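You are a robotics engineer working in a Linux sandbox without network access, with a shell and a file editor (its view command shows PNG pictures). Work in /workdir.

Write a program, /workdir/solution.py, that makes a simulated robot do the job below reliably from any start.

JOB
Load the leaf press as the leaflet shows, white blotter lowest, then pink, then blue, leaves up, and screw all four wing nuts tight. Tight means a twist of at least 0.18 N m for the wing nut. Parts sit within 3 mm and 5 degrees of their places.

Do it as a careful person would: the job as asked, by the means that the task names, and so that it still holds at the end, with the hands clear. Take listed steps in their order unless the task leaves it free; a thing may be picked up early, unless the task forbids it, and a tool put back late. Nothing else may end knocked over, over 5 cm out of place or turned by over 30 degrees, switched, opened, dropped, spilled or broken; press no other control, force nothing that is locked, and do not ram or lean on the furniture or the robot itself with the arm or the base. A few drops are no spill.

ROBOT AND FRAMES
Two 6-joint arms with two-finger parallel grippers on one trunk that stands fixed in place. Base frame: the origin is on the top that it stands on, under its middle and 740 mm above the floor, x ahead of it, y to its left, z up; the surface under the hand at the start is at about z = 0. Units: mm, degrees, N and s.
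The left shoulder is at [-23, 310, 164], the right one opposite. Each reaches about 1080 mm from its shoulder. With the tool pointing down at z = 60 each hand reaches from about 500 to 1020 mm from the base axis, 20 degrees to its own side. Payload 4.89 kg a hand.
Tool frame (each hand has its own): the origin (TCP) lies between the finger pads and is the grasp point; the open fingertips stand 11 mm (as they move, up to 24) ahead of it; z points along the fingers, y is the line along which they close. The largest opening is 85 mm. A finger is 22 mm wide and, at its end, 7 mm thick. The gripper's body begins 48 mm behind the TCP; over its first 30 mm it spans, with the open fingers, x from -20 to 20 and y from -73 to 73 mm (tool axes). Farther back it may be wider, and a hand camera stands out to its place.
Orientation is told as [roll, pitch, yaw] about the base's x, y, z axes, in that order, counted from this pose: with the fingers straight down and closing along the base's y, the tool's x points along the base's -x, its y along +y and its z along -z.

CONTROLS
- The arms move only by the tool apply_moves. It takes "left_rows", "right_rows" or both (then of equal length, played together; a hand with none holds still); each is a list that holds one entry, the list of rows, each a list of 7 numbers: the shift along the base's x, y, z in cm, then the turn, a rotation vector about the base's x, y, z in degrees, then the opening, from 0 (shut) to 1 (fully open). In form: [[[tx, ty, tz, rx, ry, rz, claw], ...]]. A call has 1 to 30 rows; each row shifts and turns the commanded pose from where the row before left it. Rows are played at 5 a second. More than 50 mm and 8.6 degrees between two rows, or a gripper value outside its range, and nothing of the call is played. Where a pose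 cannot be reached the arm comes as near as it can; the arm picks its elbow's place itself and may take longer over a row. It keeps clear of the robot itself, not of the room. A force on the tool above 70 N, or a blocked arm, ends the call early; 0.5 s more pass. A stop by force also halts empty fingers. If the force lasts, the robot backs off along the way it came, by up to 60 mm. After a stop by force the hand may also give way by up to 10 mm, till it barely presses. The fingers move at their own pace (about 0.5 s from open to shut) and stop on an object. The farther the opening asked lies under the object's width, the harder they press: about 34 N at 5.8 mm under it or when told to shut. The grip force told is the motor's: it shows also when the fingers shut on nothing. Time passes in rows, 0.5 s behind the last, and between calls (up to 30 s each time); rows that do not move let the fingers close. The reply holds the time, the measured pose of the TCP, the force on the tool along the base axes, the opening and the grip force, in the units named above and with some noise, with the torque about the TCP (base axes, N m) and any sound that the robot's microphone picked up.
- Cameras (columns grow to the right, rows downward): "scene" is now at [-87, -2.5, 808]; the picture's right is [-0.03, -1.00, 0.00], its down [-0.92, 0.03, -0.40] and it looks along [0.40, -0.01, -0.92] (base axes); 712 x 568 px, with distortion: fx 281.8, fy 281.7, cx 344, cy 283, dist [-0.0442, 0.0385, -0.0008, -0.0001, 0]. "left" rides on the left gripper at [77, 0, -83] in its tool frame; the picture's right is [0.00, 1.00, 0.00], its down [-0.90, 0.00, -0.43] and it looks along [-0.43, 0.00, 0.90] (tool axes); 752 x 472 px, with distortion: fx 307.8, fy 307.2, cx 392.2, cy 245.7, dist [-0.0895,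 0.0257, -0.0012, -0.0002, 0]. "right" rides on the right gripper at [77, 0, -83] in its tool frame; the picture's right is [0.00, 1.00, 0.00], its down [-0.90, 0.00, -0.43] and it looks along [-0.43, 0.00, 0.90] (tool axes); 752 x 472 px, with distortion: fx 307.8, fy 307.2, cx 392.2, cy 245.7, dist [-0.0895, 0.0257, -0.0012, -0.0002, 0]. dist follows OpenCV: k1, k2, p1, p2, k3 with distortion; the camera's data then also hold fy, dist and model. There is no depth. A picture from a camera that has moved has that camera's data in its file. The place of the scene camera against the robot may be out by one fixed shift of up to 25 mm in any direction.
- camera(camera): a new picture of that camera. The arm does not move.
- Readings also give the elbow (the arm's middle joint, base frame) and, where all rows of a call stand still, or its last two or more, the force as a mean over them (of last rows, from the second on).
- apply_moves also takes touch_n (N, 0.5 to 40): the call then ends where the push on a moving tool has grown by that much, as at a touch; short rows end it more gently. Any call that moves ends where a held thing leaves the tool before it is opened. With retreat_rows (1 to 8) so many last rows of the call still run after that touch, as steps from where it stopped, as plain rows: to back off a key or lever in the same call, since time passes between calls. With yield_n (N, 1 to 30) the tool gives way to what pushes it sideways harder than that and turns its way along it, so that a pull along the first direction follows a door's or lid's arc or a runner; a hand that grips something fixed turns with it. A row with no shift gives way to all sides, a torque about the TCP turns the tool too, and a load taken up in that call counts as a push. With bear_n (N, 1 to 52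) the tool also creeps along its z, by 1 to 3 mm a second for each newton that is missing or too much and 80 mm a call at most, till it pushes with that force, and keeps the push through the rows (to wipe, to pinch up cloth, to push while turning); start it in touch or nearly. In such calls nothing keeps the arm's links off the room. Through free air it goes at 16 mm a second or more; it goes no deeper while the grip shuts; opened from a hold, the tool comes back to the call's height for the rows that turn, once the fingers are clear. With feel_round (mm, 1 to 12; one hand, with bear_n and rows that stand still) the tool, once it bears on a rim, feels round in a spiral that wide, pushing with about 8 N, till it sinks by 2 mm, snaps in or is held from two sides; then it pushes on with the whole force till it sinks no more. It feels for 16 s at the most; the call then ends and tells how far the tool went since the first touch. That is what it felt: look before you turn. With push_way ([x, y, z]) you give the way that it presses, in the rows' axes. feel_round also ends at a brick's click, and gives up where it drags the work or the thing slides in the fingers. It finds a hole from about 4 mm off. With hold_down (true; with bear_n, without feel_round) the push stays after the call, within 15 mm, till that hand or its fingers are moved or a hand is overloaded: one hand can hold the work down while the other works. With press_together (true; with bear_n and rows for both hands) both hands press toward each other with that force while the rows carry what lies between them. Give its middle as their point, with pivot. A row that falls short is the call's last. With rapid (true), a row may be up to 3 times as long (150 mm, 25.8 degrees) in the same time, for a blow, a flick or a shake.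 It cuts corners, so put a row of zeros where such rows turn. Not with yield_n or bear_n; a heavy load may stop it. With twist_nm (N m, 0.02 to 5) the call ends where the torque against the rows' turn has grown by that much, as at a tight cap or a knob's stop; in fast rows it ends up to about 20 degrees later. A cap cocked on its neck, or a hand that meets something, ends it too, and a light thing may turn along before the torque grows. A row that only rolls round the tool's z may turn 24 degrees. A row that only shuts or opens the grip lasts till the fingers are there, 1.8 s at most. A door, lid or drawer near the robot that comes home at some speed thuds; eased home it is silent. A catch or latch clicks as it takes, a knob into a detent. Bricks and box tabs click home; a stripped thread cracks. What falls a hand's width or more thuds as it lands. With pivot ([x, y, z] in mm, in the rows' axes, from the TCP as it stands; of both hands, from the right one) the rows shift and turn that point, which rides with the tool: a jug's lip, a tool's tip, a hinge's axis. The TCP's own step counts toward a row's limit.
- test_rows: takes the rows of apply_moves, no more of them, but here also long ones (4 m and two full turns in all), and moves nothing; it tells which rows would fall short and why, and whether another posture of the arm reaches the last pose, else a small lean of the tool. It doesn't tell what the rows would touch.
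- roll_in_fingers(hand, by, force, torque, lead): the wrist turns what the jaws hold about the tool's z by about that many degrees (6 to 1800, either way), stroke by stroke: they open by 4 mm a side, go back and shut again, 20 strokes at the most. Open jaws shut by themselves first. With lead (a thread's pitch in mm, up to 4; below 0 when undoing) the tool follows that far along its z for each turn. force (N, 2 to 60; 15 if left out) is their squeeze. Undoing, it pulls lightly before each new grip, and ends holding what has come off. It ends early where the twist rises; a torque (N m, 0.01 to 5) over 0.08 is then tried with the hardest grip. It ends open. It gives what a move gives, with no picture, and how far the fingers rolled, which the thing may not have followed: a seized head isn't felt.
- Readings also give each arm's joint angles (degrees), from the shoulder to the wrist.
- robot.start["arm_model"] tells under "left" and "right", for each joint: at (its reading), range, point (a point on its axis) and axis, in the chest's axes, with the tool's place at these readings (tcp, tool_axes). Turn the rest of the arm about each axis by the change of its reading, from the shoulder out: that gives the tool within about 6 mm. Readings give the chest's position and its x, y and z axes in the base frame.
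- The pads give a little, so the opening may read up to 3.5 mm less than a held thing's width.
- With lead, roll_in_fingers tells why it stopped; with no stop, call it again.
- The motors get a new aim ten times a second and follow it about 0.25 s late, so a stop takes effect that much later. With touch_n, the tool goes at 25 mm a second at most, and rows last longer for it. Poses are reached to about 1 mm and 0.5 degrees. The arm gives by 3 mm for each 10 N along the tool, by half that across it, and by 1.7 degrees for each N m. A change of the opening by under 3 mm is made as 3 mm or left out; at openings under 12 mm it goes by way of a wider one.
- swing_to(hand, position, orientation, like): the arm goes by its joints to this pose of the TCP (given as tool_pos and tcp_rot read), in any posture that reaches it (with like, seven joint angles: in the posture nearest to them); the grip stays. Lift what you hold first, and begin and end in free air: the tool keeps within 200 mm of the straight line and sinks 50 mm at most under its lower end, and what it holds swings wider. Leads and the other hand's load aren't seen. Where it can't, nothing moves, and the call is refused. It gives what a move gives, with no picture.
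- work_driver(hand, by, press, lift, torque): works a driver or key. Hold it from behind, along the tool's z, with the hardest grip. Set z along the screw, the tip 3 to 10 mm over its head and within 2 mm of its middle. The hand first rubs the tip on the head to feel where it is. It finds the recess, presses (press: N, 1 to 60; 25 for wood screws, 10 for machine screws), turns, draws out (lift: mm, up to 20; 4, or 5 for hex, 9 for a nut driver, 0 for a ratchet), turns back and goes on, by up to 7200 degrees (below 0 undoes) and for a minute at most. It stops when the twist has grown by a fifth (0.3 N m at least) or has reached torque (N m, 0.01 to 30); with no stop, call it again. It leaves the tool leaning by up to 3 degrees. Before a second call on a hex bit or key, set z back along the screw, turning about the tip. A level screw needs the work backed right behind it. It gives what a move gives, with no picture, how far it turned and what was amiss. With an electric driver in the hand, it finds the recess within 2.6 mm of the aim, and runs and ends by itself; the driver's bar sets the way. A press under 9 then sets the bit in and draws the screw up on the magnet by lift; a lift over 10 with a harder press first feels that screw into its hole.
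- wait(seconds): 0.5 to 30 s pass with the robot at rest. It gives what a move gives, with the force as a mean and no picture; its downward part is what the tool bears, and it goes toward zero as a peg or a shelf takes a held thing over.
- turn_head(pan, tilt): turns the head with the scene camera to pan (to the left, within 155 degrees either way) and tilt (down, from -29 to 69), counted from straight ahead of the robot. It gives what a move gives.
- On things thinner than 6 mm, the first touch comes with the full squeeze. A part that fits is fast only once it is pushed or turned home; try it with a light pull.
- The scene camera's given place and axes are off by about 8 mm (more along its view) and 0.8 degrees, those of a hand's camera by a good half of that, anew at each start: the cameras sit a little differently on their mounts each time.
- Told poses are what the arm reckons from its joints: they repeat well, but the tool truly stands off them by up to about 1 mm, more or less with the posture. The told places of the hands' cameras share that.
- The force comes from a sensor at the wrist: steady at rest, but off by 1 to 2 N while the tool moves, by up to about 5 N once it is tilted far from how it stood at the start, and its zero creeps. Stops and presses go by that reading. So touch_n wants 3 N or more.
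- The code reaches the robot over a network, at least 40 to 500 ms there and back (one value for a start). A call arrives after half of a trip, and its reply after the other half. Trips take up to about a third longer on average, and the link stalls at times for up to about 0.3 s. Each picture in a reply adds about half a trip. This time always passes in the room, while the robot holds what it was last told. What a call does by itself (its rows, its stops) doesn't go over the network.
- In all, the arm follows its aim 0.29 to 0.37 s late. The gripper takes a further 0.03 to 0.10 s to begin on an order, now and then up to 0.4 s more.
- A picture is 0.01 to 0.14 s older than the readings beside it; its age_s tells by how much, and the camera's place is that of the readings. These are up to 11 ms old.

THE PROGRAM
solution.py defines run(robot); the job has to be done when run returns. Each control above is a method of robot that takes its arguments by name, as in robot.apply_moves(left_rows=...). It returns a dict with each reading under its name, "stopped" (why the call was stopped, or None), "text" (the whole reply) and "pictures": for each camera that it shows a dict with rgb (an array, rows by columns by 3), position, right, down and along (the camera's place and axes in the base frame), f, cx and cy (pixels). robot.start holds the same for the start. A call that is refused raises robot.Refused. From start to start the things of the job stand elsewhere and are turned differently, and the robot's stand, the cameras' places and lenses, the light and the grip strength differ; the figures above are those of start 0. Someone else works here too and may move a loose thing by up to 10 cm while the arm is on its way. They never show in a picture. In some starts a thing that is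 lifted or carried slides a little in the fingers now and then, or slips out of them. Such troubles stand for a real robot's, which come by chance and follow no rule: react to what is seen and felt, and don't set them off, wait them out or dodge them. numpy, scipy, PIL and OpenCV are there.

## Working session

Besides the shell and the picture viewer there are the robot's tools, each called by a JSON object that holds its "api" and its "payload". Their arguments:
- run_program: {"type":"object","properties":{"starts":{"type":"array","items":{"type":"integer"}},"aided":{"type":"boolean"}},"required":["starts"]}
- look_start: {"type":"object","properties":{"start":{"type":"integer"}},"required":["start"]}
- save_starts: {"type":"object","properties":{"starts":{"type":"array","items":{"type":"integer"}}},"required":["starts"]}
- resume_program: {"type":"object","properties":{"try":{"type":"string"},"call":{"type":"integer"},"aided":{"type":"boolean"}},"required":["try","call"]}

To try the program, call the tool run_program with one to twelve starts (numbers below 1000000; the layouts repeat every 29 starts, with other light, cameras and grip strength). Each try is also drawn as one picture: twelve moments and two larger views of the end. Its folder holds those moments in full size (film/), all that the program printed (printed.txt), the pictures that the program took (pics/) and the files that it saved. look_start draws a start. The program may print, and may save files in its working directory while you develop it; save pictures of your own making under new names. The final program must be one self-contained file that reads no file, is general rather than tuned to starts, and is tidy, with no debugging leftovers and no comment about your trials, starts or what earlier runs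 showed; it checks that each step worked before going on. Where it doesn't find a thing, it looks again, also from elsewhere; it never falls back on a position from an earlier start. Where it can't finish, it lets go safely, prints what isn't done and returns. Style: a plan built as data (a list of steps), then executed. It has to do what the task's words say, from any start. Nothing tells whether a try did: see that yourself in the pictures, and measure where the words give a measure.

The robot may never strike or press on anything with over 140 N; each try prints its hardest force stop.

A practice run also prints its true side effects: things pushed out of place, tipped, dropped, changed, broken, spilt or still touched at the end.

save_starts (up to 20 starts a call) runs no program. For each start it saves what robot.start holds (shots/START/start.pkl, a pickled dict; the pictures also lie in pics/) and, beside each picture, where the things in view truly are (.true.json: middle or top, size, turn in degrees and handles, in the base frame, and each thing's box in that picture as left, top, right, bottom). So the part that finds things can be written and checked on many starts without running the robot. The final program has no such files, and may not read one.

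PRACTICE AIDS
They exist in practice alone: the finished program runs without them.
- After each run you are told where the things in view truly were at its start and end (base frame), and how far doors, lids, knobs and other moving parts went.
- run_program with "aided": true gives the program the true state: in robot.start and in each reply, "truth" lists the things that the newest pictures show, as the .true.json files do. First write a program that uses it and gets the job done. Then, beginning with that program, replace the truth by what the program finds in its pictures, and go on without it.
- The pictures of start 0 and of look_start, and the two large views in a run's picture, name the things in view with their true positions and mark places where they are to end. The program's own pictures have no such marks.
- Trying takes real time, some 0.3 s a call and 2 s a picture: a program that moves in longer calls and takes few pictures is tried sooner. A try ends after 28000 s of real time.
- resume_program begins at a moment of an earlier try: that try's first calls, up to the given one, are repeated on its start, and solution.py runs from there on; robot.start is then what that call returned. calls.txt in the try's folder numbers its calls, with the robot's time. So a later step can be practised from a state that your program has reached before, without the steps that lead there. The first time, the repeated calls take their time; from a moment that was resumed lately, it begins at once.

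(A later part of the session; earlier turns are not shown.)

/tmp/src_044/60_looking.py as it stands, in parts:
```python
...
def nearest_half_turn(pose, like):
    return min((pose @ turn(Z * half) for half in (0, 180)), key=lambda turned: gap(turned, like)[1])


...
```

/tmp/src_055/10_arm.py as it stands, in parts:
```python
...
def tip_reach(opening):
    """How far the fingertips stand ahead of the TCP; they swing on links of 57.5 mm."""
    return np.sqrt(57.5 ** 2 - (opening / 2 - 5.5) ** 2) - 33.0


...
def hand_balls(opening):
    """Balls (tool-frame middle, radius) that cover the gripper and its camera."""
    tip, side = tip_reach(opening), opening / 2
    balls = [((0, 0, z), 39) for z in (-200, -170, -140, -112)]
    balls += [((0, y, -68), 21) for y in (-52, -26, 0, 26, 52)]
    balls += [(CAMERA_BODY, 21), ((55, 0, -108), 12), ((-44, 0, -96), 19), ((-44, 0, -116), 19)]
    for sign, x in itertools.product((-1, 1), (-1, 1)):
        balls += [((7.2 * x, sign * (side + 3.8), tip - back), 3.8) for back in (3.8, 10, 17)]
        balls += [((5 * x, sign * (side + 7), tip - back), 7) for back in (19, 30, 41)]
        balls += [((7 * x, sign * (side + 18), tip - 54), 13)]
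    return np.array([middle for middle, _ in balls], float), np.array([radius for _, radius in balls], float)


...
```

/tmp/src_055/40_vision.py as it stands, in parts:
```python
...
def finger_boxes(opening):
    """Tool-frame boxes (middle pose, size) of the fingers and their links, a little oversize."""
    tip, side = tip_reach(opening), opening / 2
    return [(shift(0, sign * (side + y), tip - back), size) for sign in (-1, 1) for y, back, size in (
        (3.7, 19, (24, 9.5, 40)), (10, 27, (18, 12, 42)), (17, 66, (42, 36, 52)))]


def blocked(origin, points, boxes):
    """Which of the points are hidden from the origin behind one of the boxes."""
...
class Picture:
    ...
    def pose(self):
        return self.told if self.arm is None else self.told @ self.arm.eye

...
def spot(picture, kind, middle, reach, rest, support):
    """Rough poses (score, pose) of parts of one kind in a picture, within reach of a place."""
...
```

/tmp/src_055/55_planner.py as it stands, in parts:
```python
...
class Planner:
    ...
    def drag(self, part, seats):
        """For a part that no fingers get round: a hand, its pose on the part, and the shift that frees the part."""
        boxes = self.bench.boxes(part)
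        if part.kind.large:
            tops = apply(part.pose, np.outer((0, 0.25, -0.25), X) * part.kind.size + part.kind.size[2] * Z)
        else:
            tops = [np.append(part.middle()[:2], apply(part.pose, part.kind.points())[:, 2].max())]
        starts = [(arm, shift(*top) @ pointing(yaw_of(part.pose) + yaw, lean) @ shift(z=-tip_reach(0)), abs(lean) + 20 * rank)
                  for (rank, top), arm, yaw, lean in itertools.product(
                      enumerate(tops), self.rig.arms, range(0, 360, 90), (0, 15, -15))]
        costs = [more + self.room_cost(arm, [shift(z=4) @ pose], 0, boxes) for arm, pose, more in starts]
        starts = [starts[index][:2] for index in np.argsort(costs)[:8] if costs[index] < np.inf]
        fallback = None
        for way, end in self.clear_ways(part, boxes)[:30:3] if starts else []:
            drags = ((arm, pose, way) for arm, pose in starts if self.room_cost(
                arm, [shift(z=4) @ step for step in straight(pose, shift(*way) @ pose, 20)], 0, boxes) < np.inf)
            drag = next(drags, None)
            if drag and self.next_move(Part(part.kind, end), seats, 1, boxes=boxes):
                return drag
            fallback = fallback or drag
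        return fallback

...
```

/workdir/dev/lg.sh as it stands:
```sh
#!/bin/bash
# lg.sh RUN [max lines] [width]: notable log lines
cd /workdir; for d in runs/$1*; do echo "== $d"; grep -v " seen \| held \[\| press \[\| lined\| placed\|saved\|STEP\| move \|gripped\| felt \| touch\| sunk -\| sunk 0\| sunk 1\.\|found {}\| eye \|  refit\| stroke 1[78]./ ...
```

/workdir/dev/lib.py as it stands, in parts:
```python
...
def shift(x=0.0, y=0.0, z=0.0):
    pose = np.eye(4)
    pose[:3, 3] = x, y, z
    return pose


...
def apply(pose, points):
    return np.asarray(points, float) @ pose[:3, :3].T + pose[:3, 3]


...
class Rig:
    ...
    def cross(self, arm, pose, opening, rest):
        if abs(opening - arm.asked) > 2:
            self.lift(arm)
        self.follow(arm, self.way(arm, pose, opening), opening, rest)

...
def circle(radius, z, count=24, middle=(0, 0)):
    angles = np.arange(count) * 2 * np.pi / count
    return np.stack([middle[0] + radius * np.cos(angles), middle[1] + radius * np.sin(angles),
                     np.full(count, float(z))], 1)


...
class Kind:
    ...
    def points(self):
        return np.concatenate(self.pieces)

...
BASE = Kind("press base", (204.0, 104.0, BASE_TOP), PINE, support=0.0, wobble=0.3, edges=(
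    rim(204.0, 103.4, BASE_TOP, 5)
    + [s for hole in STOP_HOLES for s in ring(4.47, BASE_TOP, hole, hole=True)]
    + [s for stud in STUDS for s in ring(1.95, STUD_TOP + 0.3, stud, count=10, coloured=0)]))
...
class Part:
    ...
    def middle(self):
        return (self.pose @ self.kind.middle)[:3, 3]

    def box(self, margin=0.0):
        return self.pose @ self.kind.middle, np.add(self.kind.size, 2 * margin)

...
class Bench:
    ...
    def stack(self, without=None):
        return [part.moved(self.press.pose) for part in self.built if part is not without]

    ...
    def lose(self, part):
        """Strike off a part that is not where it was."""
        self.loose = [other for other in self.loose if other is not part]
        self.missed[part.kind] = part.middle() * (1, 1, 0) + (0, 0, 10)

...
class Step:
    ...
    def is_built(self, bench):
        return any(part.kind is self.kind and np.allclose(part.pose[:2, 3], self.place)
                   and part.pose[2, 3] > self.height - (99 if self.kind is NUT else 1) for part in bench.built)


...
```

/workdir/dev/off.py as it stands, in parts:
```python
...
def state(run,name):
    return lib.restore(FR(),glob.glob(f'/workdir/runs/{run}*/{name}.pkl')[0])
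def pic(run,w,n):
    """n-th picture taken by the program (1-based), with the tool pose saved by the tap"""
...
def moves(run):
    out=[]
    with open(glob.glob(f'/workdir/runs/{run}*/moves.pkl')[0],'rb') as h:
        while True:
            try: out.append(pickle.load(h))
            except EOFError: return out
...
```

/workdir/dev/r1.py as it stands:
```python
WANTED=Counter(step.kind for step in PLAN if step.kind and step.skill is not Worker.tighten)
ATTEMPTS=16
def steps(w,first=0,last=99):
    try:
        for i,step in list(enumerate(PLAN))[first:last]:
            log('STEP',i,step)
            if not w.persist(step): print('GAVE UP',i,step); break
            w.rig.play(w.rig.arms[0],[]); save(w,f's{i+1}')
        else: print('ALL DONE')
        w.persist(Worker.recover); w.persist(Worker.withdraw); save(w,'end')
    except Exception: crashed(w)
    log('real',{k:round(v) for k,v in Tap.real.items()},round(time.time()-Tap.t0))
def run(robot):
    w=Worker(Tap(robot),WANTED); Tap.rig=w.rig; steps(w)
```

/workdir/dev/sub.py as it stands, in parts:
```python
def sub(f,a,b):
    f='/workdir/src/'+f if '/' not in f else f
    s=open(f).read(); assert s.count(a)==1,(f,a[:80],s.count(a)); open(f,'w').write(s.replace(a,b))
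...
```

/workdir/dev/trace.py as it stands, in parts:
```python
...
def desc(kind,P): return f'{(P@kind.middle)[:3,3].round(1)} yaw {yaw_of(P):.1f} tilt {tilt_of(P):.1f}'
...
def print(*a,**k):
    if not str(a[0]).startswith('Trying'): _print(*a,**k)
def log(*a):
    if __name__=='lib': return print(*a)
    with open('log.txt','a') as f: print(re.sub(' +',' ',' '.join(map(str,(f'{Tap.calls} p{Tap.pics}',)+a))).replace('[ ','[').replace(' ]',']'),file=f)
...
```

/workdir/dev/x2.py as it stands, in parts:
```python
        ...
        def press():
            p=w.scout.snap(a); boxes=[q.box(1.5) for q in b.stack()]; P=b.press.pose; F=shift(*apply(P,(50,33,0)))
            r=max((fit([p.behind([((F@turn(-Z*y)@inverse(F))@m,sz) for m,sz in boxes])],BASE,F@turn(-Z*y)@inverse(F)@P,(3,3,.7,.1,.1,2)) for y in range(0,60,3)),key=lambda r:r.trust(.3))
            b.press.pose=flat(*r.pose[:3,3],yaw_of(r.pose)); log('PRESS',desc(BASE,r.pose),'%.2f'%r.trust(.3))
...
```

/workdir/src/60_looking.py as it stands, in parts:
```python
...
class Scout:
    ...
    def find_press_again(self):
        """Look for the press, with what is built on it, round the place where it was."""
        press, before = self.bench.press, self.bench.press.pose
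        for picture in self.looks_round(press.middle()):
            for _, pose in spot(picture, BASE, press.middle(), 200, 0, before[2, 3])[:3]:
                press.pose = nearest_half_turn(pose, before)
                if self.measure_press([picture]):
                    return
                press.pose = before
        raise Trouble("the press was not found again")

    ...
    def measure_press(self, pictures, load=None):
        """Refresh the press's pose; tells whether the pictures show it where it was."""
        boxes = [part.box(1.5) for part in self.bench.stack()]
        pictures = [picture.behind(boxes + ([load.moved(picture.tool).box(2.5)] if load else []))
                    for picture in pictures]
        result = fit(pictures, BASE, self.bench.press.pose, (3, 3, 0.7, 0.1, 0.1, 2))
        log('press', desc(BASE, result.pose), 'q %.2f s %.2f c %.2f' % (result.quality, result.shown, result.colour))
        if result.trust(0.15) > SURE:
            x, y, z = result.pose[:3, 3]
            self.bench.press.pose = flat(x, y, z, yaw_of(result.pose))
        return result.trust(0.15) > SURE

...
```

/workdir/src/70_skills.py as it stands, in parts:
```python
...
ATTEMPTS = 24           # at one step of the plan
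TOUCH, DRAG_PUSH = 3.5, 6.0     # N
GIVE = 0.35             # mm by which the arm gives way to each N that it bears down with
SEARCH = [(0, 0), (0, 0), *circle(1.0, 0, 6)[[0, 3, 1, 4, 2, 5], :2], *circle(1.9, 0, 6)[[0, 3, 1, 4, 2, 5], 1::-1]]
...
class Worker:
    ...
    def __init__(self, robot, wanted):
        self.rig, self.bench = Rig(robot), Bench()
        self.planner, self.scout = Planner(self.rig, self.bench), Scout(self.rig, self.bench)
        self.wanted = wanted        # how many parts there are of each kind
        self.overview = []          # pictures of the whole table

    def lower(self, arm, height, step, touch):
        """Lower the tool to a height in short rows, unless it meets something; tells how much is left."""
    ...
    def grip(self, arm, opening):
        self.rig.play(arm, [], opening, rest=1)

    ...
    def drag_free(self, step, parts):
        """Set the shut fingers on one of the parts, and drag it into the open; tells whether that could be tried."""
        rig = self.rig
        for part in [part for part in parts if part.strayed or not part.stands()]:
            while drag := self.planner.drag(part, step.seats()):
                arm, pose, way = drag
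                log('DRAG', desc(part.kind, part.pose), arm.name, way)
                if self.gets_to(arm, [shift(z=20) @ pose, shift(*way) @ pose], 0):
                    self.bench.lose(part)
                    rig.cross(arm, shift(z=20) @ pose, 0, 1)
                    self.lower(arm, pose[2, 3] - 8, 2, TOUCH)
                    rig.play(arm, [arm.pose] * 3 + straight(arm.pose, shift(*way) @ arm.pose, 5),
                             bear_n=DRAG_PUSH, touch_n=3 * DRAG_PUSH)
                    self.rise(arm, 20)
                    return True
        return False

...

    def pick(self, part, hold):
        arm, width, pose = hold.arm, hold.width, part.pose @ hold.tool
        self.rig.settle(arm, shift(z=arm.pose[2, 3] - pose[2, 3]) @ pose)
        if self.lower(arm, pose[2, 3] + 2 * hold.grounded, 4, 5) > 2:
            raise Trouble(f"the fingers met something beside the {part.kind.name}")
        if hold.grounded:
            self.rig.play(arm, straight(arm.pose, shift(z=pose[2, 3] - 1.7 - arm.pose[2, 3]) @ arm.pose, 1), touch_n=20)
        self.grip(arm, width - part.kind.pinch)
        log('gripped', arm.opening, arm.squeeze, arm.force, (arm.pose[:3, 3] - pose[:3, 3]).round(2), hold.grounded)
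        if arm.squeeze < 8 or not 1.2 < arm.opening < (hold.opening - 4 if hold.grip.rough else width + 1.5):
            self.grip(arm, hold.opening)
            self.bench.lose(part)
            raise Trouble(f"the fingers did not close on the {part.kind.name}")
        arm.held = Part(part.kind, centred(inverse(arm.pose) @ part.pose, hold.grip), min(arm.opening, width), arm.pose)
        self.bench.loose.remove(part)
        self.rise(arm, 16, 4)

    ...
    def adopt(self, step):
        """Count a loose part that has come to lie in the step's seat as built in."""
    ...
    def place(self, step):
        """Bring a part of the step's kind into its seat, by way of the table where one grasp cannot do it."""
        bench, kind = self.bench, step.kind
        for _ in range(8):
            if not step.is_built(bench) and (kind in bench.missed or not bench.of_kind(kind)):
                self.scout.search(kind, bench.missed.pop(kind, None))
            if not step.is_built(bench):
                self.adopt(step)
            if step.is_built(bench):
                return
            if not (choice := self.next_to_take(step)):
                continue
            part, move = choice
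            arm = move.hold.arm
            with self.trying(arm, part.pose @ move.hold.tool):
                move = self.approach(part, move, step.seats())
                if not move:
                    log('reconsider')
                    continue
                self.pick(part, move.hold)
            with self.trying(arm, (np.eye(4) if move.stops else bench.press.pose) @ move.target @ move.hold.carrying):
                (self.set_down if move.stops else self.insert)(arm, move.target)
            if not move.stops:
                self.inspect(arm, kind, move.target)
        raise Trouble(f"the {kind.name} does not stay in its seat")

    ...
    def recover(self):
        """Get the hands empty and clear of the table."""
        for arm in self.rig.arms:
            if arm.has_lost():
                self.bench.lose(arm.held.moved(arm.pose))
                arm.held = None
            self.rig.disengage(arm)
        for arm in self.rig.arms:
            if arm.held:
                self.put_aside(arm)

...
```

```bash
cd /workdir; cat > /tmp/a.py <<'E'
from off import *
M=moves('056_start11')
for i,(n,k,poses,out) in enumerate(M):
    if 'bear_n' in k and n<800:
        for n,k,poses,out in M[i-1:i+1]:
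            nm='right' if 'right_rows' in k else 'left'
            print(n,nm,poses[nm=='right'][:3,3].round(),np.round(out[nm+'_tool_pos'],1),np.round(out[nm+'_tcp_rot']),np.round(out[nm+'_wrist_force'],1),(out['stopped'] or '')[:90])
w=state('056_start11','s14'); print(desc(BASE,w.bench.press.pose))
ims=[cv2.imread(pic('056_start11',w,k).file) for k in (140,182,192,251)]
cv2.imwrite('/tmp/v.png',np.vstack([np.hstack(ims[:2]),np.hstack(ims[2:])]))
E
dev/py /tmp/a.py;  awk '$1>=875&&$1<=930' runs/056_start11/log.txt | grep -v "refit" | cut -c1-130
```

```text
668 left [204.  20.  47.] [204.3  19.7  31.6] [  0.  -0. 180.] [-0.7  0.3  0.8] stopped in row 10 (left hand): the force on the tool changed by as much as was asked; the 
669 left [204.  20.  32.] [205.1  58.2  23.8] [  0.  -0. 180.] [-1.3 -4.9  8.5] 
686 right [204.  20.  47.] [204.3  20.   31.7] [  0.   0. 180.] [-0.9 -0.2 -0.2] stopped in row 11 (right hand): the force on the tool changed by as much as was asked; the
687 right [204.  20.  32.] [204.2  46.6  23.9] [  0.   0. 180.] [-0.3  0.3 -0.2] stopped in row 10 (right hand): the force on the tool changed by as much as was asked; the
700 right [204.  20.  46.] [205.   20.8  30.4] [  -0.    0. -180.] [-0.8 -1.1  0.3] stopped in row 10 (right hand): the force on the tool changed by as much as was asked; the
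701 right [205.  21.  30.] [204.4  39.9  23.9] [  -0.    0. -180.] [-0.1  0.5  0.4] stopped in row 9 (right hand): the force on the tool changed by as much as was asked; the 
714 right [204.  20.  47.] [204.5  20.3  30. ] [ -0.   0. 180.] [-0.1  1.5  0. ] stopped in row 11 (right hand): the force on the tool changed by as much as was asked; the
715 right [204.  20.  30.] [189.1  56.5  23.9] [ -0.   0. 180.] [-0.6 -2.6  2.7] 
[213.7 -41.7   6.6] yaw 6.7 tilt 0.0
875 p181 TRUTH wide washer [267.0, -69.0, 66.0] 140.0 55 [56.0, 76.0]
878 p182 candidate washer 0.6 None
882 p183 candidate washer 0.6 None
882 p183 candidate washer 0.66 [270.1 -70.2 52.4] yaw -0.0 tilt 0.3
882 p183 move [227.9 382.4 15.] yaw -0.0 tilt 0.1 right -10 False 0 0
886 p184 seen 1 [228.6 382.4 15.] yaw -0.0 tilt 0.3 q 0.93 s 1.00 c 0.94
889 p185 seen 2 [228.2 382.4 14.6] yaw -0.0 tilt 0.3 q 0.91 s 1.00 c 0.94
891 p185 gripped 17.9 16.2 [-0.8 -0.8 0.1] [0.4 0. 0.8] False
895 p186 press [213.4 -42.3 6.7] yaw 6.7 tilt 0.0 q 0.85 s 0.37 c 0.99
895 p186 held [0.3 0.2 0.1 -0.1 -0. 0.] 0.75 [-1.2 0.2 1.7 -0.1 -0. 0.] 0.74
898 p187 held [0.3 -0. 0.1 -0.1 -0. -0.] 0.73 [-0.8 0. 1.3 -0.1 -0. -0.] 0.79
898 p187 press [213.4 -42.3 6.7] yaw 6.7 tilt 0.1 q 0.82 s 0.37 c 0.88
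899 p187 lined [0.2 -0.1 0.5] [0.1 0.3 -0.1]
901 p187 touch [-0.7 -0.4 6.5] [-0.2 -0.9 0.]
901 p187 sunk 11.5 drop 3.6
905 p188 press [213.4 -42.4 6.7] yaw 6.7 tilt 0.0 q 0.95 s 0.42 c 0.98
905 p188 held [0.1 0.6 0. -0. -0. 0.] 0.63 [-2.3 -0. 3. -0.1 -0. 0.] 0.69
908 p189 held [-0.2 -0. -0. -0. -0. -0.] 0.83 [-0.2 -0. 0.1 -0. -0. -0.] 0.82
908 p189 press [213.4 -42.5 6.7] yaw 6.7 tilt 0.0 q 0.93 s 0.43 c 0.87
909 p189 lined [0.3 0.2 -0.1] [-0.8 0.6 0.1]
911 p189 touch [-0.2 0. 6.] [-0.8 -0.2 -1.3]
911 p189 sunk 11.0 drop 3.6
915 p190 press [213.3 -42.2 6.5] yaw 6.7 tilt 0.0 q 0.92 s 0.37 c 1.00
915 p190 held [-0.3 0.4 0. -0.1 -0. 0.] 0.75 [-0.5 0.3 0.3 -0.1 -0. 0.] 0.75
918 p191 held [0.3 -0.1 0. -0. -0. -0.] 0.70 [-0.2 -0.1 0.7 -0. -0. -0.] 0.72
918 p191 press [213.4 -42.3 6.4] yaw 6.7 tilt 0.0 q 0.94 s 0.37 c 0.85
919 p191 lined [-0.3 -0.1 0.4] [0.3 -1.1 0.]
921 p191 stopped: stopped in row 12 (right hand): the held thing left the tool; the commanded pose is now the measured one 11.2 0.
921 p191 TROUBLE the washer slipped out of the right hand
925 p192 TRUTH wide washer [258.0, -64.0, 63.0] 32.0 49 [53.0, 73.0]
928 p193 candidate washer 0.6 None
```

View /tmp/v.png

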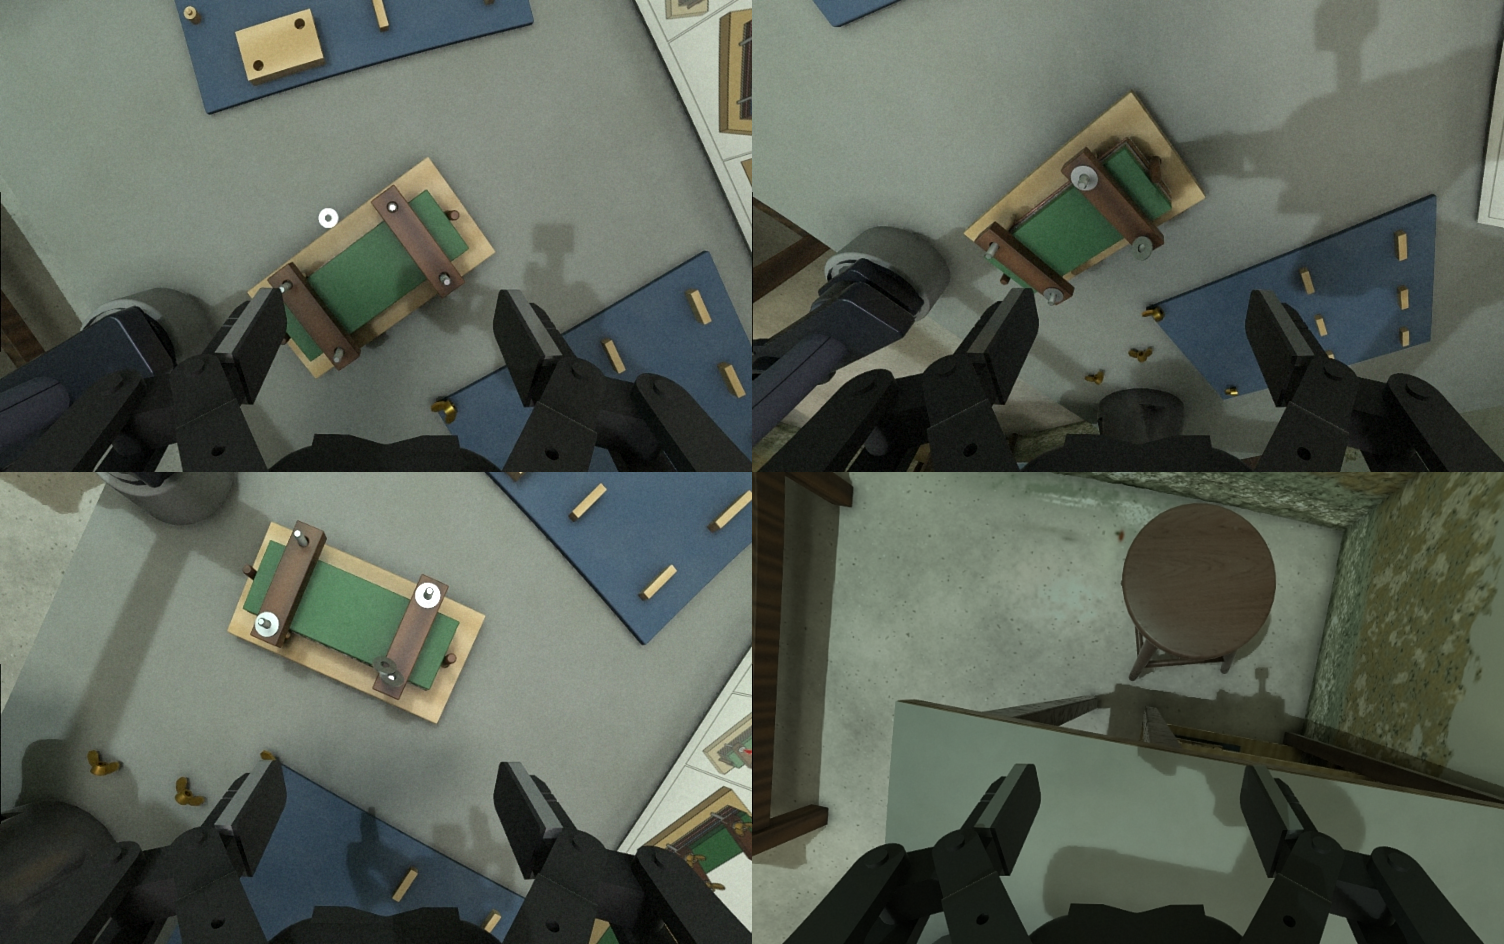

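```bash
cd /workdir; cat > /tmp/e.py <<'E'
from sub import *
sub('src/10_arm.py','''        balls += [((5 * x, sign * (side + 7), tip - back), 7) for back in (19, 30, 41)]
''','''        balls += [((4 * x, sign * (side + 7), tip - 9), 3.8)]
        balls += [((5 * x, sign * (side + 7), tip - back), 7) for back in (19, 30, 41)]
''')
sub('src/40_vision.py','''    """Tool-frame boxes (middle pose, size) of the fingers and their links, a little oversize."""
    tip, side = tip_reach(opening), opening / 2
    return [(shift(0, sign * (side + y), tip - back), size) for sign in (-1, 1) for y, back, size in (
        (3.7, 19, (24, 9.5, 40)), (10, 27, (18, 12, 42)), (17, 66, (42, 36, 52)))]
''','''    """Tool-frame boxes (middle pose, size) of the fingers, their links and the palm, a little oversize."""
    tip, side = tip_reach(opening), opening / 2
    return [(shift(0, sign * (side + y), tip - back), size) for sign in (-1, 1) for y, back, size in (
        (3.7, 19, (24, 9.5, 40)), (10, 27, (18, 12, 42)), (17, 66, (42, 36, 52)))] + [(shift(z=-60), (42, 90, 40))]
''')
sub('src/55_planner.py','''            tops = [np.append(part.middle()[:2], apply(part.pose, part.kind.points())[:, 2].max())]
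''','''            top = np.append(part.middle()[:2], apply(part.pose, part.kind.points())[:, 2].max())
            tops = [top, *(top + circle(5.0, 0, 6))]
''')
sub('src/55_planner.py','''abs(lean) + 20 * rank)
                  for (rank, top), arm, yaw, lean in itertools.product(
                      enumerate(tops), self.rig.arms, range(0, 360, 90), (0, 15, -15))]''','''abs(lean) + 20 * bool(rank))
                  for (rank, top), arm, yaw, lean in itertools.product(
                      enumerate(tops), self.rig.arms, range(0, 360, 45), (0, 15, -15))]''')
sub('src/60_looking.py','''            for _, pose in spot(picture, BASE, press.middle(), 200, 0, before[2, 3])[:3]:
                press.pose = nearest_half_turn(pose, before)
                if self.measure_press([picture]):
''','''            for _, pose in [*spot(picture, BASE, press.middle(), 200, 0, before[2, 3])[:3], (0, before)]:
                press.pose = nearest_half_turn(pose, before)
                if self.measure_press([picture]):
''')
sub('src/60_looking.py','''        boxes = [part.box(1.5) for part in self.bench.stack()]
''','''        boxes = [part.box(1.5) for part in self.bench.stack() + [part for part in self.bench.loose if part.strayed]]
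''')
sub('src/70_skills.py','''        self.overview = []          # pictures of the whole table
''','''        self.overview = []          # pictures of the whole table
        self.shaken = False         # something has happened that may have shifted the press
''')
sub('src/70_skills.py','''                    self.bench.lose(part)
                    rig.cross(''','''                    self.bench.lose(part)
                    self.shaken = True
                    rig.cross(''')
sub('src/70_skills.py','''        self.grip(arm, width - part.kind.pinch)
''','''        self.shaken |= hold.grip.rough
        self.pinch(arm, width - part.kind.pinch)
''')
sub('src/70_skills.py','''    def pick(self, part, hold):''','''    def pinch(self, arm, opening):
        """Close the fingers to an opening, and farther while they press only lightly on something."""
        for asked in np.maximum(opening - np.array([0, 3, 6]), 0):
            self.grip(arm, asked)
            if not 1.5 < arm.squeeze < FIRM or asked == 0:
                break
            log('weak', arm.opening, arm.squeeze)

    def pick(self, part, hold):''')
sub('src/70_skills.py','if arm.squeeze < 8 or not','if arm.squeeze < FIRM / 2 or not')
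sub('src/70_skills.py','''TOUCH, DRAG_PUSH = 3.5, 6.0     # N
''','''TOUCH, DRAG_PUSH, FIRM = 3.5, 6.0, 12.0     # N
''')
sub('src/70_skills.py','''            if not step.is_built(bench):
                self.adopt(step)
''','''            if self.shaken:
                self.shaken = False
                self.scout.find_press_again()
            if not step.is_built(bench):
                self.adopt(step)
''')
sub('src/70_skills.py','''        """Get the hands empty and clear of the table."""
''','''        """Get the hands empty and clear of the table."""
        self.shaken = bool(self.bench.built)
''')
E
dev/py /tmp/e.py; dev/build.sh dev/trace.py dev/r1.py; cat > /tmp/a.py <<'E'
from off import *
w=state('056_start11','s14')
ims=[]
for k in (251,187,102,31):
    p=pic('056_start11',w,k); im=cv2.imread(p.file)
    u,v=np.meshgrid(np.arange(0,752,4),np.arange(0,472,4))
    pts=cv2.undistortPoints(np.float32(np.stack([u,v],-1).reshape(-1,1,2)),np.array([[p.focus[0],0,p.centre[0]],[0,p.focus[1],p.centre[1]],[0,0,1]]),p.lens)[:,0]
    P=apply(p.pose,np.column_stack([pts,np.ones(len(pts))])*300)
    h=blocked(p.pose[:3,3],P,p.screens)
    for a,b in zip(u.ravel()[h],v.ravel()[h]): im[b,a]=(0,0,255)
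    ims.append(im[236:])
cv2.imwrite('/tmp/v.png',np.vstack([np.hstack(ims[:2]),np.hstack(ims[2:])]))
E
dev/py /tmp/a.py
```

```text
(no output)
```

View /tmp/v.png

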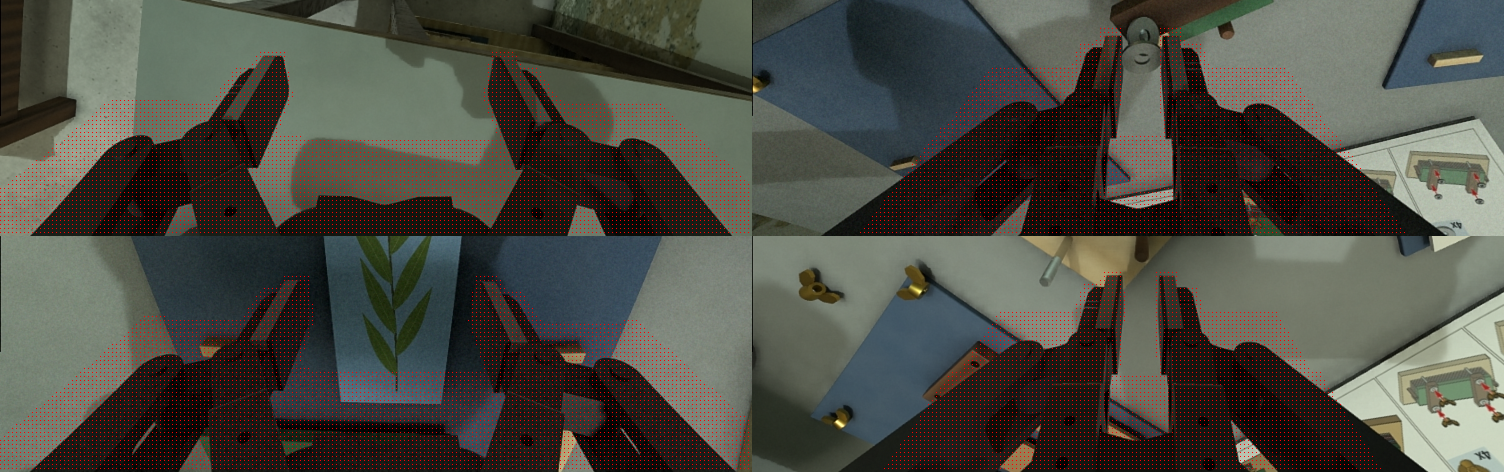

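```bash
cd /workdir; sed -i 's/\[(shift(z=-60), (42, 90, 40))\]/[(shift(z=-64), (42, 90, 34))]/' src/40_vision.py; dev/build.sh dev/trace.py dev/r1.py; (time dev/py dev/plan_test.py 10 13) 2>&1 | tail -8 | cut -c1-400
```

```text
10 32s L L L L L L L L R R ba:Lg wa:R-10 R wa:R-18 wa:R-18 nu:L-18>R-10/r nu:L-25>L/l nu:L-32>L/l nu:R-40>R10/r
13 31s st:L10 st:L-10 L L L L L L L L L wa:L-18 wa:L18 wa:L10 L nu:L32>L/l nu:L-18>L32>L/l nu:L32>L/l nu:L-18x>R-32>R/r

real	0m36.493s
user	0m59.825s
sys	0m0.926s
```

{"api": "run_program", "payload": {"starts": [39,13]}}

```text
start 39: the program ran to its end; ended at 2261 s after 1343 calls; force stops 1, the hardest at 70 N; side effects: none; picture: runs/058_start39/film.png
truly, at the start (base frame, mm): leaf press base middle [235.0, -8.0, 34.0], turned 95.0 degrees; end stop middle [272.0, 232.0, 29.0], turned -99.0 degrees; end stop middle [225.0, 216.0, 29.0], turned -99.0 degrees; ivy blotter middle [388.0, 212.0, 16.0], turned -9.0 degrees; drying card middle [433.0, -363.0, 16.0], turned 2.0 degrees; fern blotter middle [416.0, 385.0, 16.0], turned -9.0 degrees; drying card middle [428.0, -187.0, 16.0], turned 2.0 degrees; willow blotter middle [402.0, 298.0, 16.0], turned -9.0 degrees; drying card middle [431.0, -275.0, 16.0], turned 2.0 degrees; pressing plate middle [269.0, 363.0, 19.0], turned -99.0 degrees; clamp batten middle [227.0, -407.0, 12.0], turned -47.0 degrees; clamp batten middle [309.0, -342.0, 12.0], turned -88.0 degrees; wide washer middle [212.0, 436.0, 15.0], turned -99.0 degrees; wide washer middle [204.0, 386.0, 15.0], turned -99.0 degrees; wide washer middle [196.0, 337.0, 15.0], turned -99.0 degrees; wide washer middle [188.0, 287.0, 15.0], turned -99.0 degrees
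truly, at the end (base frame, mm): leaf press base middle [247.0, -16.0, 34.0], turned 91.0 degrees; end stop middle [249.0, -102.0, 25.0], turned -8.0 degrees; end stop middle [246.0, 70.0, 25.0], turned -9.0 degrees; ivy blotter middle [247.0, -16.0, 15.0], turned -89.0 degrees; drying card middle [247.0, -16.0, 33.0], turned 90.0 degrees; fern blotter middle [247.0, -16.0, 22.0], turned -89.0 degrees; drying card middle [247.0, -17.0, 19.0], turned 90.0 degrees; willow blotter middle [247.0, -16.0, 29.0], turned -89.0 degrees; drying card middle [248.0, -17.0, 26.0], turned 91.0 degrees; pressing plate middle [247.0, -16.0, 39.0], turned -89.0 degrees; clamp batten middle [247.0, -65.0, 50.0], turned 0.0 degrees; clamp batten middle [246.0, 33.0, 50.0], turned 0.0 degrees; wide washer middle [215.0, -67.0, 56.0], turned 84.0 degrees; wide washer middle [280.0, 34.0, 56.0], turned -128.0 degrees; wide washer middle [281.0, -65.0, 56.0], turned 113.0 degrees; wide washer middle [214.0, 34.0, 56.0], turned -8.0 degrees
ALL DONE

start 13: the program ran to its end; ended at 2304 s after 1538 calls; force stops 0; side effects: none; picture: runs/058_start13/film.png
truly, at the start (base frame, mm): leaf press base middle [290.0, 205.0, 34.0], turned 125.0 degrees; end stop middle [286.0, 461.0, 29.0], turned -93.0 degrees; end stop middle [241.0, 440.0, 29.0], turned -93.0 degrees; ivy blotter middle [404.0, 452.0, 16.0], turned -3.0 degrees; drying card middle [425.0, -158.0, 16.0], turned 0.0 degrees; fern blotter middle [414.0, 628.0, 16.0], turned -3.0 degrees; drying card middle [425.0, 18.0, 16.0], turned 0.0 degrees; willow blotter middle [409.0, 540.0, 16.0], turned -3.0 degrees; drying card middle [425.0, -70.0, 16.0], turned 0.0 degrees; pressing plate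 middle [269.0, 590.0, 19.0], turned -93.0 degrees; clamp batten middle [135.0, -159.0, 6.0], turned 146.0 degrees; clamp batten middle [249.0, -181.0, 12.0], turned -94.0 degrees; wide washer middle [205.0, 657.0, 15.0], turned -93.0 degrees; wide washer middle [202.0, 607.0, 15.0], turned -93.0 degrees; wide washer middle [199.0, 557.0, 15.0], turned -93.0 degrees; wide washer middle [196.0, 507.0, 15.0], turned -93.0 degrees
truly, at the end (base frame, mm): leaf press base middle [295.0, 191.0, 34.0], turned 127.0 degrees; end stop middle [348.0, 123.0, 25.0], turned 38.0 degrees; end stop middle [243.0, 259.0, 25.0], turned 162.0 degrees; ivy blotter middle [295.0, 192.0, 15.0], turned 127.0 degrees; drying card middle [294.0, 191.0, 33.0], turned 128.0 degrees; fern blotter middle [295.0, 191.0, 22.0], turned 127.0 degrees; drying card middle [295.0, 192.0, 19.0], turned 127.0 degrees; drying card middle [295.0, 191.0, 26.0], turned 127.0 degrees; pressing plate middle [295.0, 192.0, 39.0], turned -53.0 degrees; clamp batten middle [325.0, 152.0, 50.0], turned -143.0 degrees; clamp batten middle [265.0, 231.0, 50.0], turned 37.0 degrees; wide washer middle [299.0, 132.0, 56.0], turned -60.0 degrees; wide washer middle [291.0, 250.0, 56.0], turned 154.0 degrees; wide washer middle [351.0, 171.0, 56.0], turned 133.0 degrees; wide washer middle [238.0, 211.0, 56.0], turned 126.0 degrees; wing nut middle [239.0, 211.0, 66.0], turned 121.0 degrees
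ALL DONE
```

```bash
cd /workdir; dev/lg.sh 058_start39 90 150 | grep -v "stroke 1[0-9][0-9]/180.*False\|candidate"
```

```text
== runs/058_start39
93 p23 refit free 1.00 hover 0.1 rest 1.00
96 p24 refit free 1.00 hover 0.6 rest 1.00
99 p24 weak 7.9 9.0
120 p28 refit free 0.87 hover 0.0 rest 0.87
123 p29 refit free 0.94 hover 0.1 rest 0.94
126 p29 weak 7.9 9.5
147 p33 refit free 1.00 hover 1.8 rest 1.00
150 p34 refit free 1.00 hover 0.9 rest 1.00
153 p34 weak 58.0 4.4
178 p40 refit free 1.00 hover 1.2 rest 1.00
181 p41 refit free 1.00 hover 0.6 rest 1.00
184 p41 weak 58.0 5.0
210 p47 refit free 1.00 hover 1.7 rest 1.00
213 p48 refit free 0.98 hover 0.5 rest 0.96
216 p48 weak 58.0 5.0
241 p54 refit free 1.00 hover 1.1 rest 1.00
244 p55 refit free 1.00 hover 1.1 rest 1.00
247 p55 weak 58.0 5.3
272 p61 refit free 1.00 hover 1.7 rest 1.00
275 p62 refit free 1.00 hover 0.6 rest 1.00
279 p62 weak 58.0 4.9
304 p68 refit free 1.00 hover 1.3 rest 1.00
307 p69 refit free 1.00 hover 0.8 rest 1.00
310 p69 weak 58.0 5.0
318 p71 held MOVED [0.2 -0. -0.3 -0.2 2.3 -0.] 0.55 [-0. 0.1 -3.6 -0.1 -0.1 -0.1] 0.96
340 p75 refit free 0.94 hover -1.4 rest 0.92
343 p76 refit free 0.86 hover -0.9 rest 0.85
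346 p76 weak 58.0 4.5
374 p82 refit free 0.97 hover -1.3 rest 0.97
377 p83 refit free 0.94 hover 0.7 rest 0.94
401 p88 refit free 1.00 hover 0.3 rest 1.00
404 p89 refit free 0.92 hover 0.1 rest 0.92
431 p94 refit free 1.00 hover -0.9 rest 1.00
434 p95 refit free 1.00 hover -0.6 rest 1.00
441 p96 held MOVED [2. 0.7 0.1 -0. 0. -0.] 0.66 [-0.1 0.7 2.4 0. -0. 0.] 0.73
460 p100 refit free 0.93 hover -0.4 rest 0.93
463 p101 refit free 0.90 hover -1.1 rest 0.91
475 p103 sunk 7.0 drop 4.7
498 p108 refit free 0.97 hover -0.7 rest 0.97
501 p109 refit free 0.81 hover -1.7 rest 0.78
525 p114 refit free 1.00 hover -0.8 rest 1.00
528 p115 refit free 0.98 hover -0.8 rest 0.98
535 p116 held MOVED [-0.4 -0.3 0. 0. -0. 0.] 0.44 [-2.8 -0.4 1.9 -0. -0. 0.] 0.49 [-0.3 0.1 1.3 0.2 0.8 -0.] 0.9183343999582078
542 p117 sunk 7.6 drop 5.4
553 p119 sunk 6.7 drop 5.5
563 p121 sunk 7.9 drop 5.5
590 p126 refit free 0.91 hover -0.4 rest 0.87
593 p127 refit free 0.88 hover 0.7 rest 0.86
614 p129 refit free 0.98 hover -0.0 rest 0.98
617 p130 refit free 0.95 hover -0.2 rest 0.95
631 p132 sunk 5.0 drop 0.0
746 p140 stroke 41/180 tip 69.9 3.2 [0.2 0.2 0.5] -0.13 True 
756 p141 refit free 0.69 hover 1.0 rest 0.70
759 p142 refit free 0.72 hover 0.3 rest 0.71
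759 p142 reconsider
766 p143 refit free 0.92 hover -2.1 rest 0.89
769 p144 refit free 0.95 hover -3.7 rest 0.79
775 p144 stopped: stopped in row 2 (left hand): the held thing left the tool; the commanded pose is now the measured one 27.4 0.0
776 p144 TROUBLE the fingers did not close on the wing nut
783 p146 refit free 0.98 hover -3.3 rest 0.80
786 p147 DRAG [226.3 -205.9 8.9] yaw 128.8 tilt 119.2 left [27.7 -11.5 0.]
801 p149 refit free 0.98 hover -0.9 rest 0.96
808 p151 refit free 0.92 hover 0.2 rest 0.89
811 p152 refit free 0.82 hover 0.9 rest 0.78
829 p154 refit free 0.93 hover 2.0 rest 0.90
832 p155 refit free 0.93 hover 0.9 rest 0.95
946 p163 stroke 25/180 tip 69.9 3.2 [0.6 1. 0.9] -0.14 True 
956 p164 refit free 0.93 hover 1.1 rest 0.94
959 p165 refit free 0.95 hover 0.2 rest 0.95
965 p165 stopped: stopped in row 5 (right hand): the held thing left the tool; the commanded pose is now the measured one 26.3 0.1
965 p165 TROUBLE the wing nut slipped out of the right hand
971 p167 refit free 0.88 hover 0.6 rest 0.88
971 p167 refit free 0.43 hover -3.6 rest 0.36
971 p167 refit free 0.90 hover -6.4 rest 0.87
971 p167 refit free 0.32 hover 1.0 rest 0.29
971 p167 refit free 0.36 hover -3.9 rest 0.33
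979 p169 refit free 0.96 hover -2.8 rest 0.97
982 p170 refit free 0.96 hover -0.1 rest 0.96
1101 p178 stroke 30/180 tip 70.0 3.2 [0.6 -0.1 0.9] -0.1 True 
1111 p179 refit free 1.00 hover 2.6 rest 1.00
1117 p180 refit free 0.89 hover 1.7 rest 0.89
1135 p182 refit free 0.89 hover 2.5 rest 0.89
1138 p183 refit free 0.83 hover 0.8 rest 0.79
1255 p191 stroke 50/180 tip 69.7 3.2 [-0.6 0.1 0.6] -0.15 True 
1265 p192 stroke 50/84 tip 65.8 4.7 [-1.3 0.2 2.4] 0.13 True 
1273 p193 stopped: stopped in row 3 (left hand): the force on the tool passed its limit at 70 N (the readings are from after the stop); the 2.9 16.0
1274 p193 stroke 8/84 tip 66.0 5.8 [-0.3 0.1 1.8] 0.2 True 
1283 p194 stroke 53/84 tip 65.8 5.0 [-0.4 -0.3 1.4] 0.14 True 
1290 p195 stroke 33/84 tip 65.8 5.8 [-1.6 0.1 1.4] 0.18 True 
1299 p196 stroke 7/84 tip 65.7 5.8 [-1.3 -0.3 0.6] 0.2 True 
1339 p200 2252s saved s26
```

```bash
cd /workdir; dev/lg.sh 058_start13 80 150 | grep -v "stroke 1[0-9][0-9]/180.*False\|candidate"
```

```text
== runs/058_start13
96 p23 refit free 1.00 hover -0.7 rest 1.00
99 p24 refit free 0.80 hover 0.0 rest 0.81
113 p26 sunk 9.5 drop 0.0
123 p28 sunk 10.7 drop 0.0
136 p30 sunk 11.6 drop 0.0
146 p32 sunk 10.7 drop 0.0
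156 p34 sunk 10.7 drop 0.0
166 p36 sunk 10.8 drop 0.0
175 p38 sunk 10.9 drop 0.0
185 p40 sunk 11.1 drop 0.0
192 p42 held MOVED [-0. 0.1 -0.1 0.1 -0.4 0.] 0.63 [1.1 -0.1 1.7 0. 0.1 0.] 0.75
196 p42 sunk 12.6 drop 0.0
206 p44 sunk 11.9 drop 0.0
219 p46 sunk 10.8 drop 0.0
229 p48 sunk 11.3 drop 0.0
239 p50 sunk 11.0 drop 0.0
250 p52 sunk 9.7 drop 0.0
251 p52 TROUBLE the end stop does not go in
269 p54 refit free 1.00 hover -0.6 rest 1.00
272 p55 refit free 0.85 hover -0.5 rest 0.73
298 p59 refit free 1.00 hover -0.6 rest 1.00
301 p60 refit free 0.83 hover -0.2 rest 0.83
327 p64 refit free 1.00 hover 1.7 rest 1.00
330 p65 refit free 0.65 hover -0.4 rest 0.64
359 p71 refit free 1.00 hover 1.5 rest 1.00
362 p72 refit free 1.00 hover 0.6 rest 0.99
391 p78 refit free 1.00 hover 1.8 rest 1.00
394 p79 refit free 1.00 hover 0.3 rest 1.00
419 p85 refit free 1.00 hover 1.7 rest 1.00
422 p86 refit free 0.99 hover 0.7 rest 1.00
450 p92 refit free 1.00 hover 1.4 rest 1.00
453 p93 refit free 0.74 hover 0.1 rest 0.70
481 p99 refit free 1.00 hover 1.4 rest 1.00
484 p100 refit free 1.00 hover 0.9 rest 1.00
510 p106 refit free 0.99 hover -1.4 rest 0.99
513 p107 refit free 0.99 hover -0.0 rest 0.99
541 p113 refit free 0.99 hover -1.3 rest 0.96
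544 p114 refit free 0.83 hover 0.0 rest 0.83
570 p119 refit free 1.00 hover 0.8 rest 1.00
573 p120 refit free 0.73 hover 0.8 rest 0.73
599 p125 refit free 1.00 hover 0.3 rest 1.00
602 p126 refit free 0.79 hover -0.4 rest 0.78
614 p128 sunk 6.5 drop 4.2
636 p133 refit free 1.00 hover 1.5 rest 1.00
639 p134 refit free 1.00 hover -0.0 rest 1.00
651 p136 sunk 7.5 drop 4.3
674 p141 refit free 1.00 hover 1.3 rest 1.00
677 p142 refit free 1.00 hover 0.1 rest 1.00
689 p144 sunk 6.3 drop 4.7
710 p149 refit free 1.00 hover -1.0 rest 1.00
713 p150 refit free 1.00 hover -0.4 rest 1.00
730 p153 sunk 4.4 drop 5.0
734 p154 held MOVED [0.3 0.3 0.1 0. -0. -0.] 0.54 [-0.3 0.5 1.2 0. -0. 0.] 0.71 [0.5 0.5 -0.3 0. -5.7 0.] 0.8054164559745012
742 p156 sunk 4.1 drop 5.7
752 p158 sunk 5.1 drop 5.6
776 p163 refit free 0.93 hover -1.2 rest 0.91
779 p164 refit free 0.88 hover -1.1 rest 0.82
779 p164 reconsider
783 p165 refit free 0.96 hover -0.8 rest 0.96
786 p166 refit free 0.97 hover -0.4 rest 0.96
804 p168 refit free 0.85 hover 1.8 rest 0.83
807 p169 refit free 0.83 hover 0.9 rest 0.86
821 p171 sunk 4.3 drop 0.0
944 p179 stroke 33/180 tip 69.9 3.2 [-0.8 -0.7 0.6] -0.12 True 
952 p180 refit free 0.79 hover -0.2 rest 0.79
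955 p181 refit free 0.81 hover 0.5 rest 0.79
971 p183 refit free 0.86 hover -0.9 rest 0.87
974 p184 refit free 0.87 hover 0.2 rest 0.86
974 p184 reconsider
979 p185 refit free 0.91 hover 0.2 rest 0.93
982 p186 refit free 0.82 hover 0.4 rest 0.77
1001 p188 refit free 0.90 hover 0.9 rest 0.89
1004 p189 refit free 0.88 hover 0.1 rest 0.88
1125 p197 stroke 30/180 tip 70.0 3.2 [-0.3 -1.1 2.1] -0.14 True 
1133 p198 refit free 0.81 hover -0.7 rest 0.74
1136 p199 refit free 0.77 hover 0.3 rest 0.75
1154 p201 refit free 0.98 hover -1.7 rest 0.98
1157 p202 refit free 0.74 hover 0.1 rest 0.73
1175 p204 refit free 0.95 hover 1.9 rest 0.93
1178 p205 refit free 0.95 hover 0.8 rest 0.93
1535 p236 2297s saved s26
```

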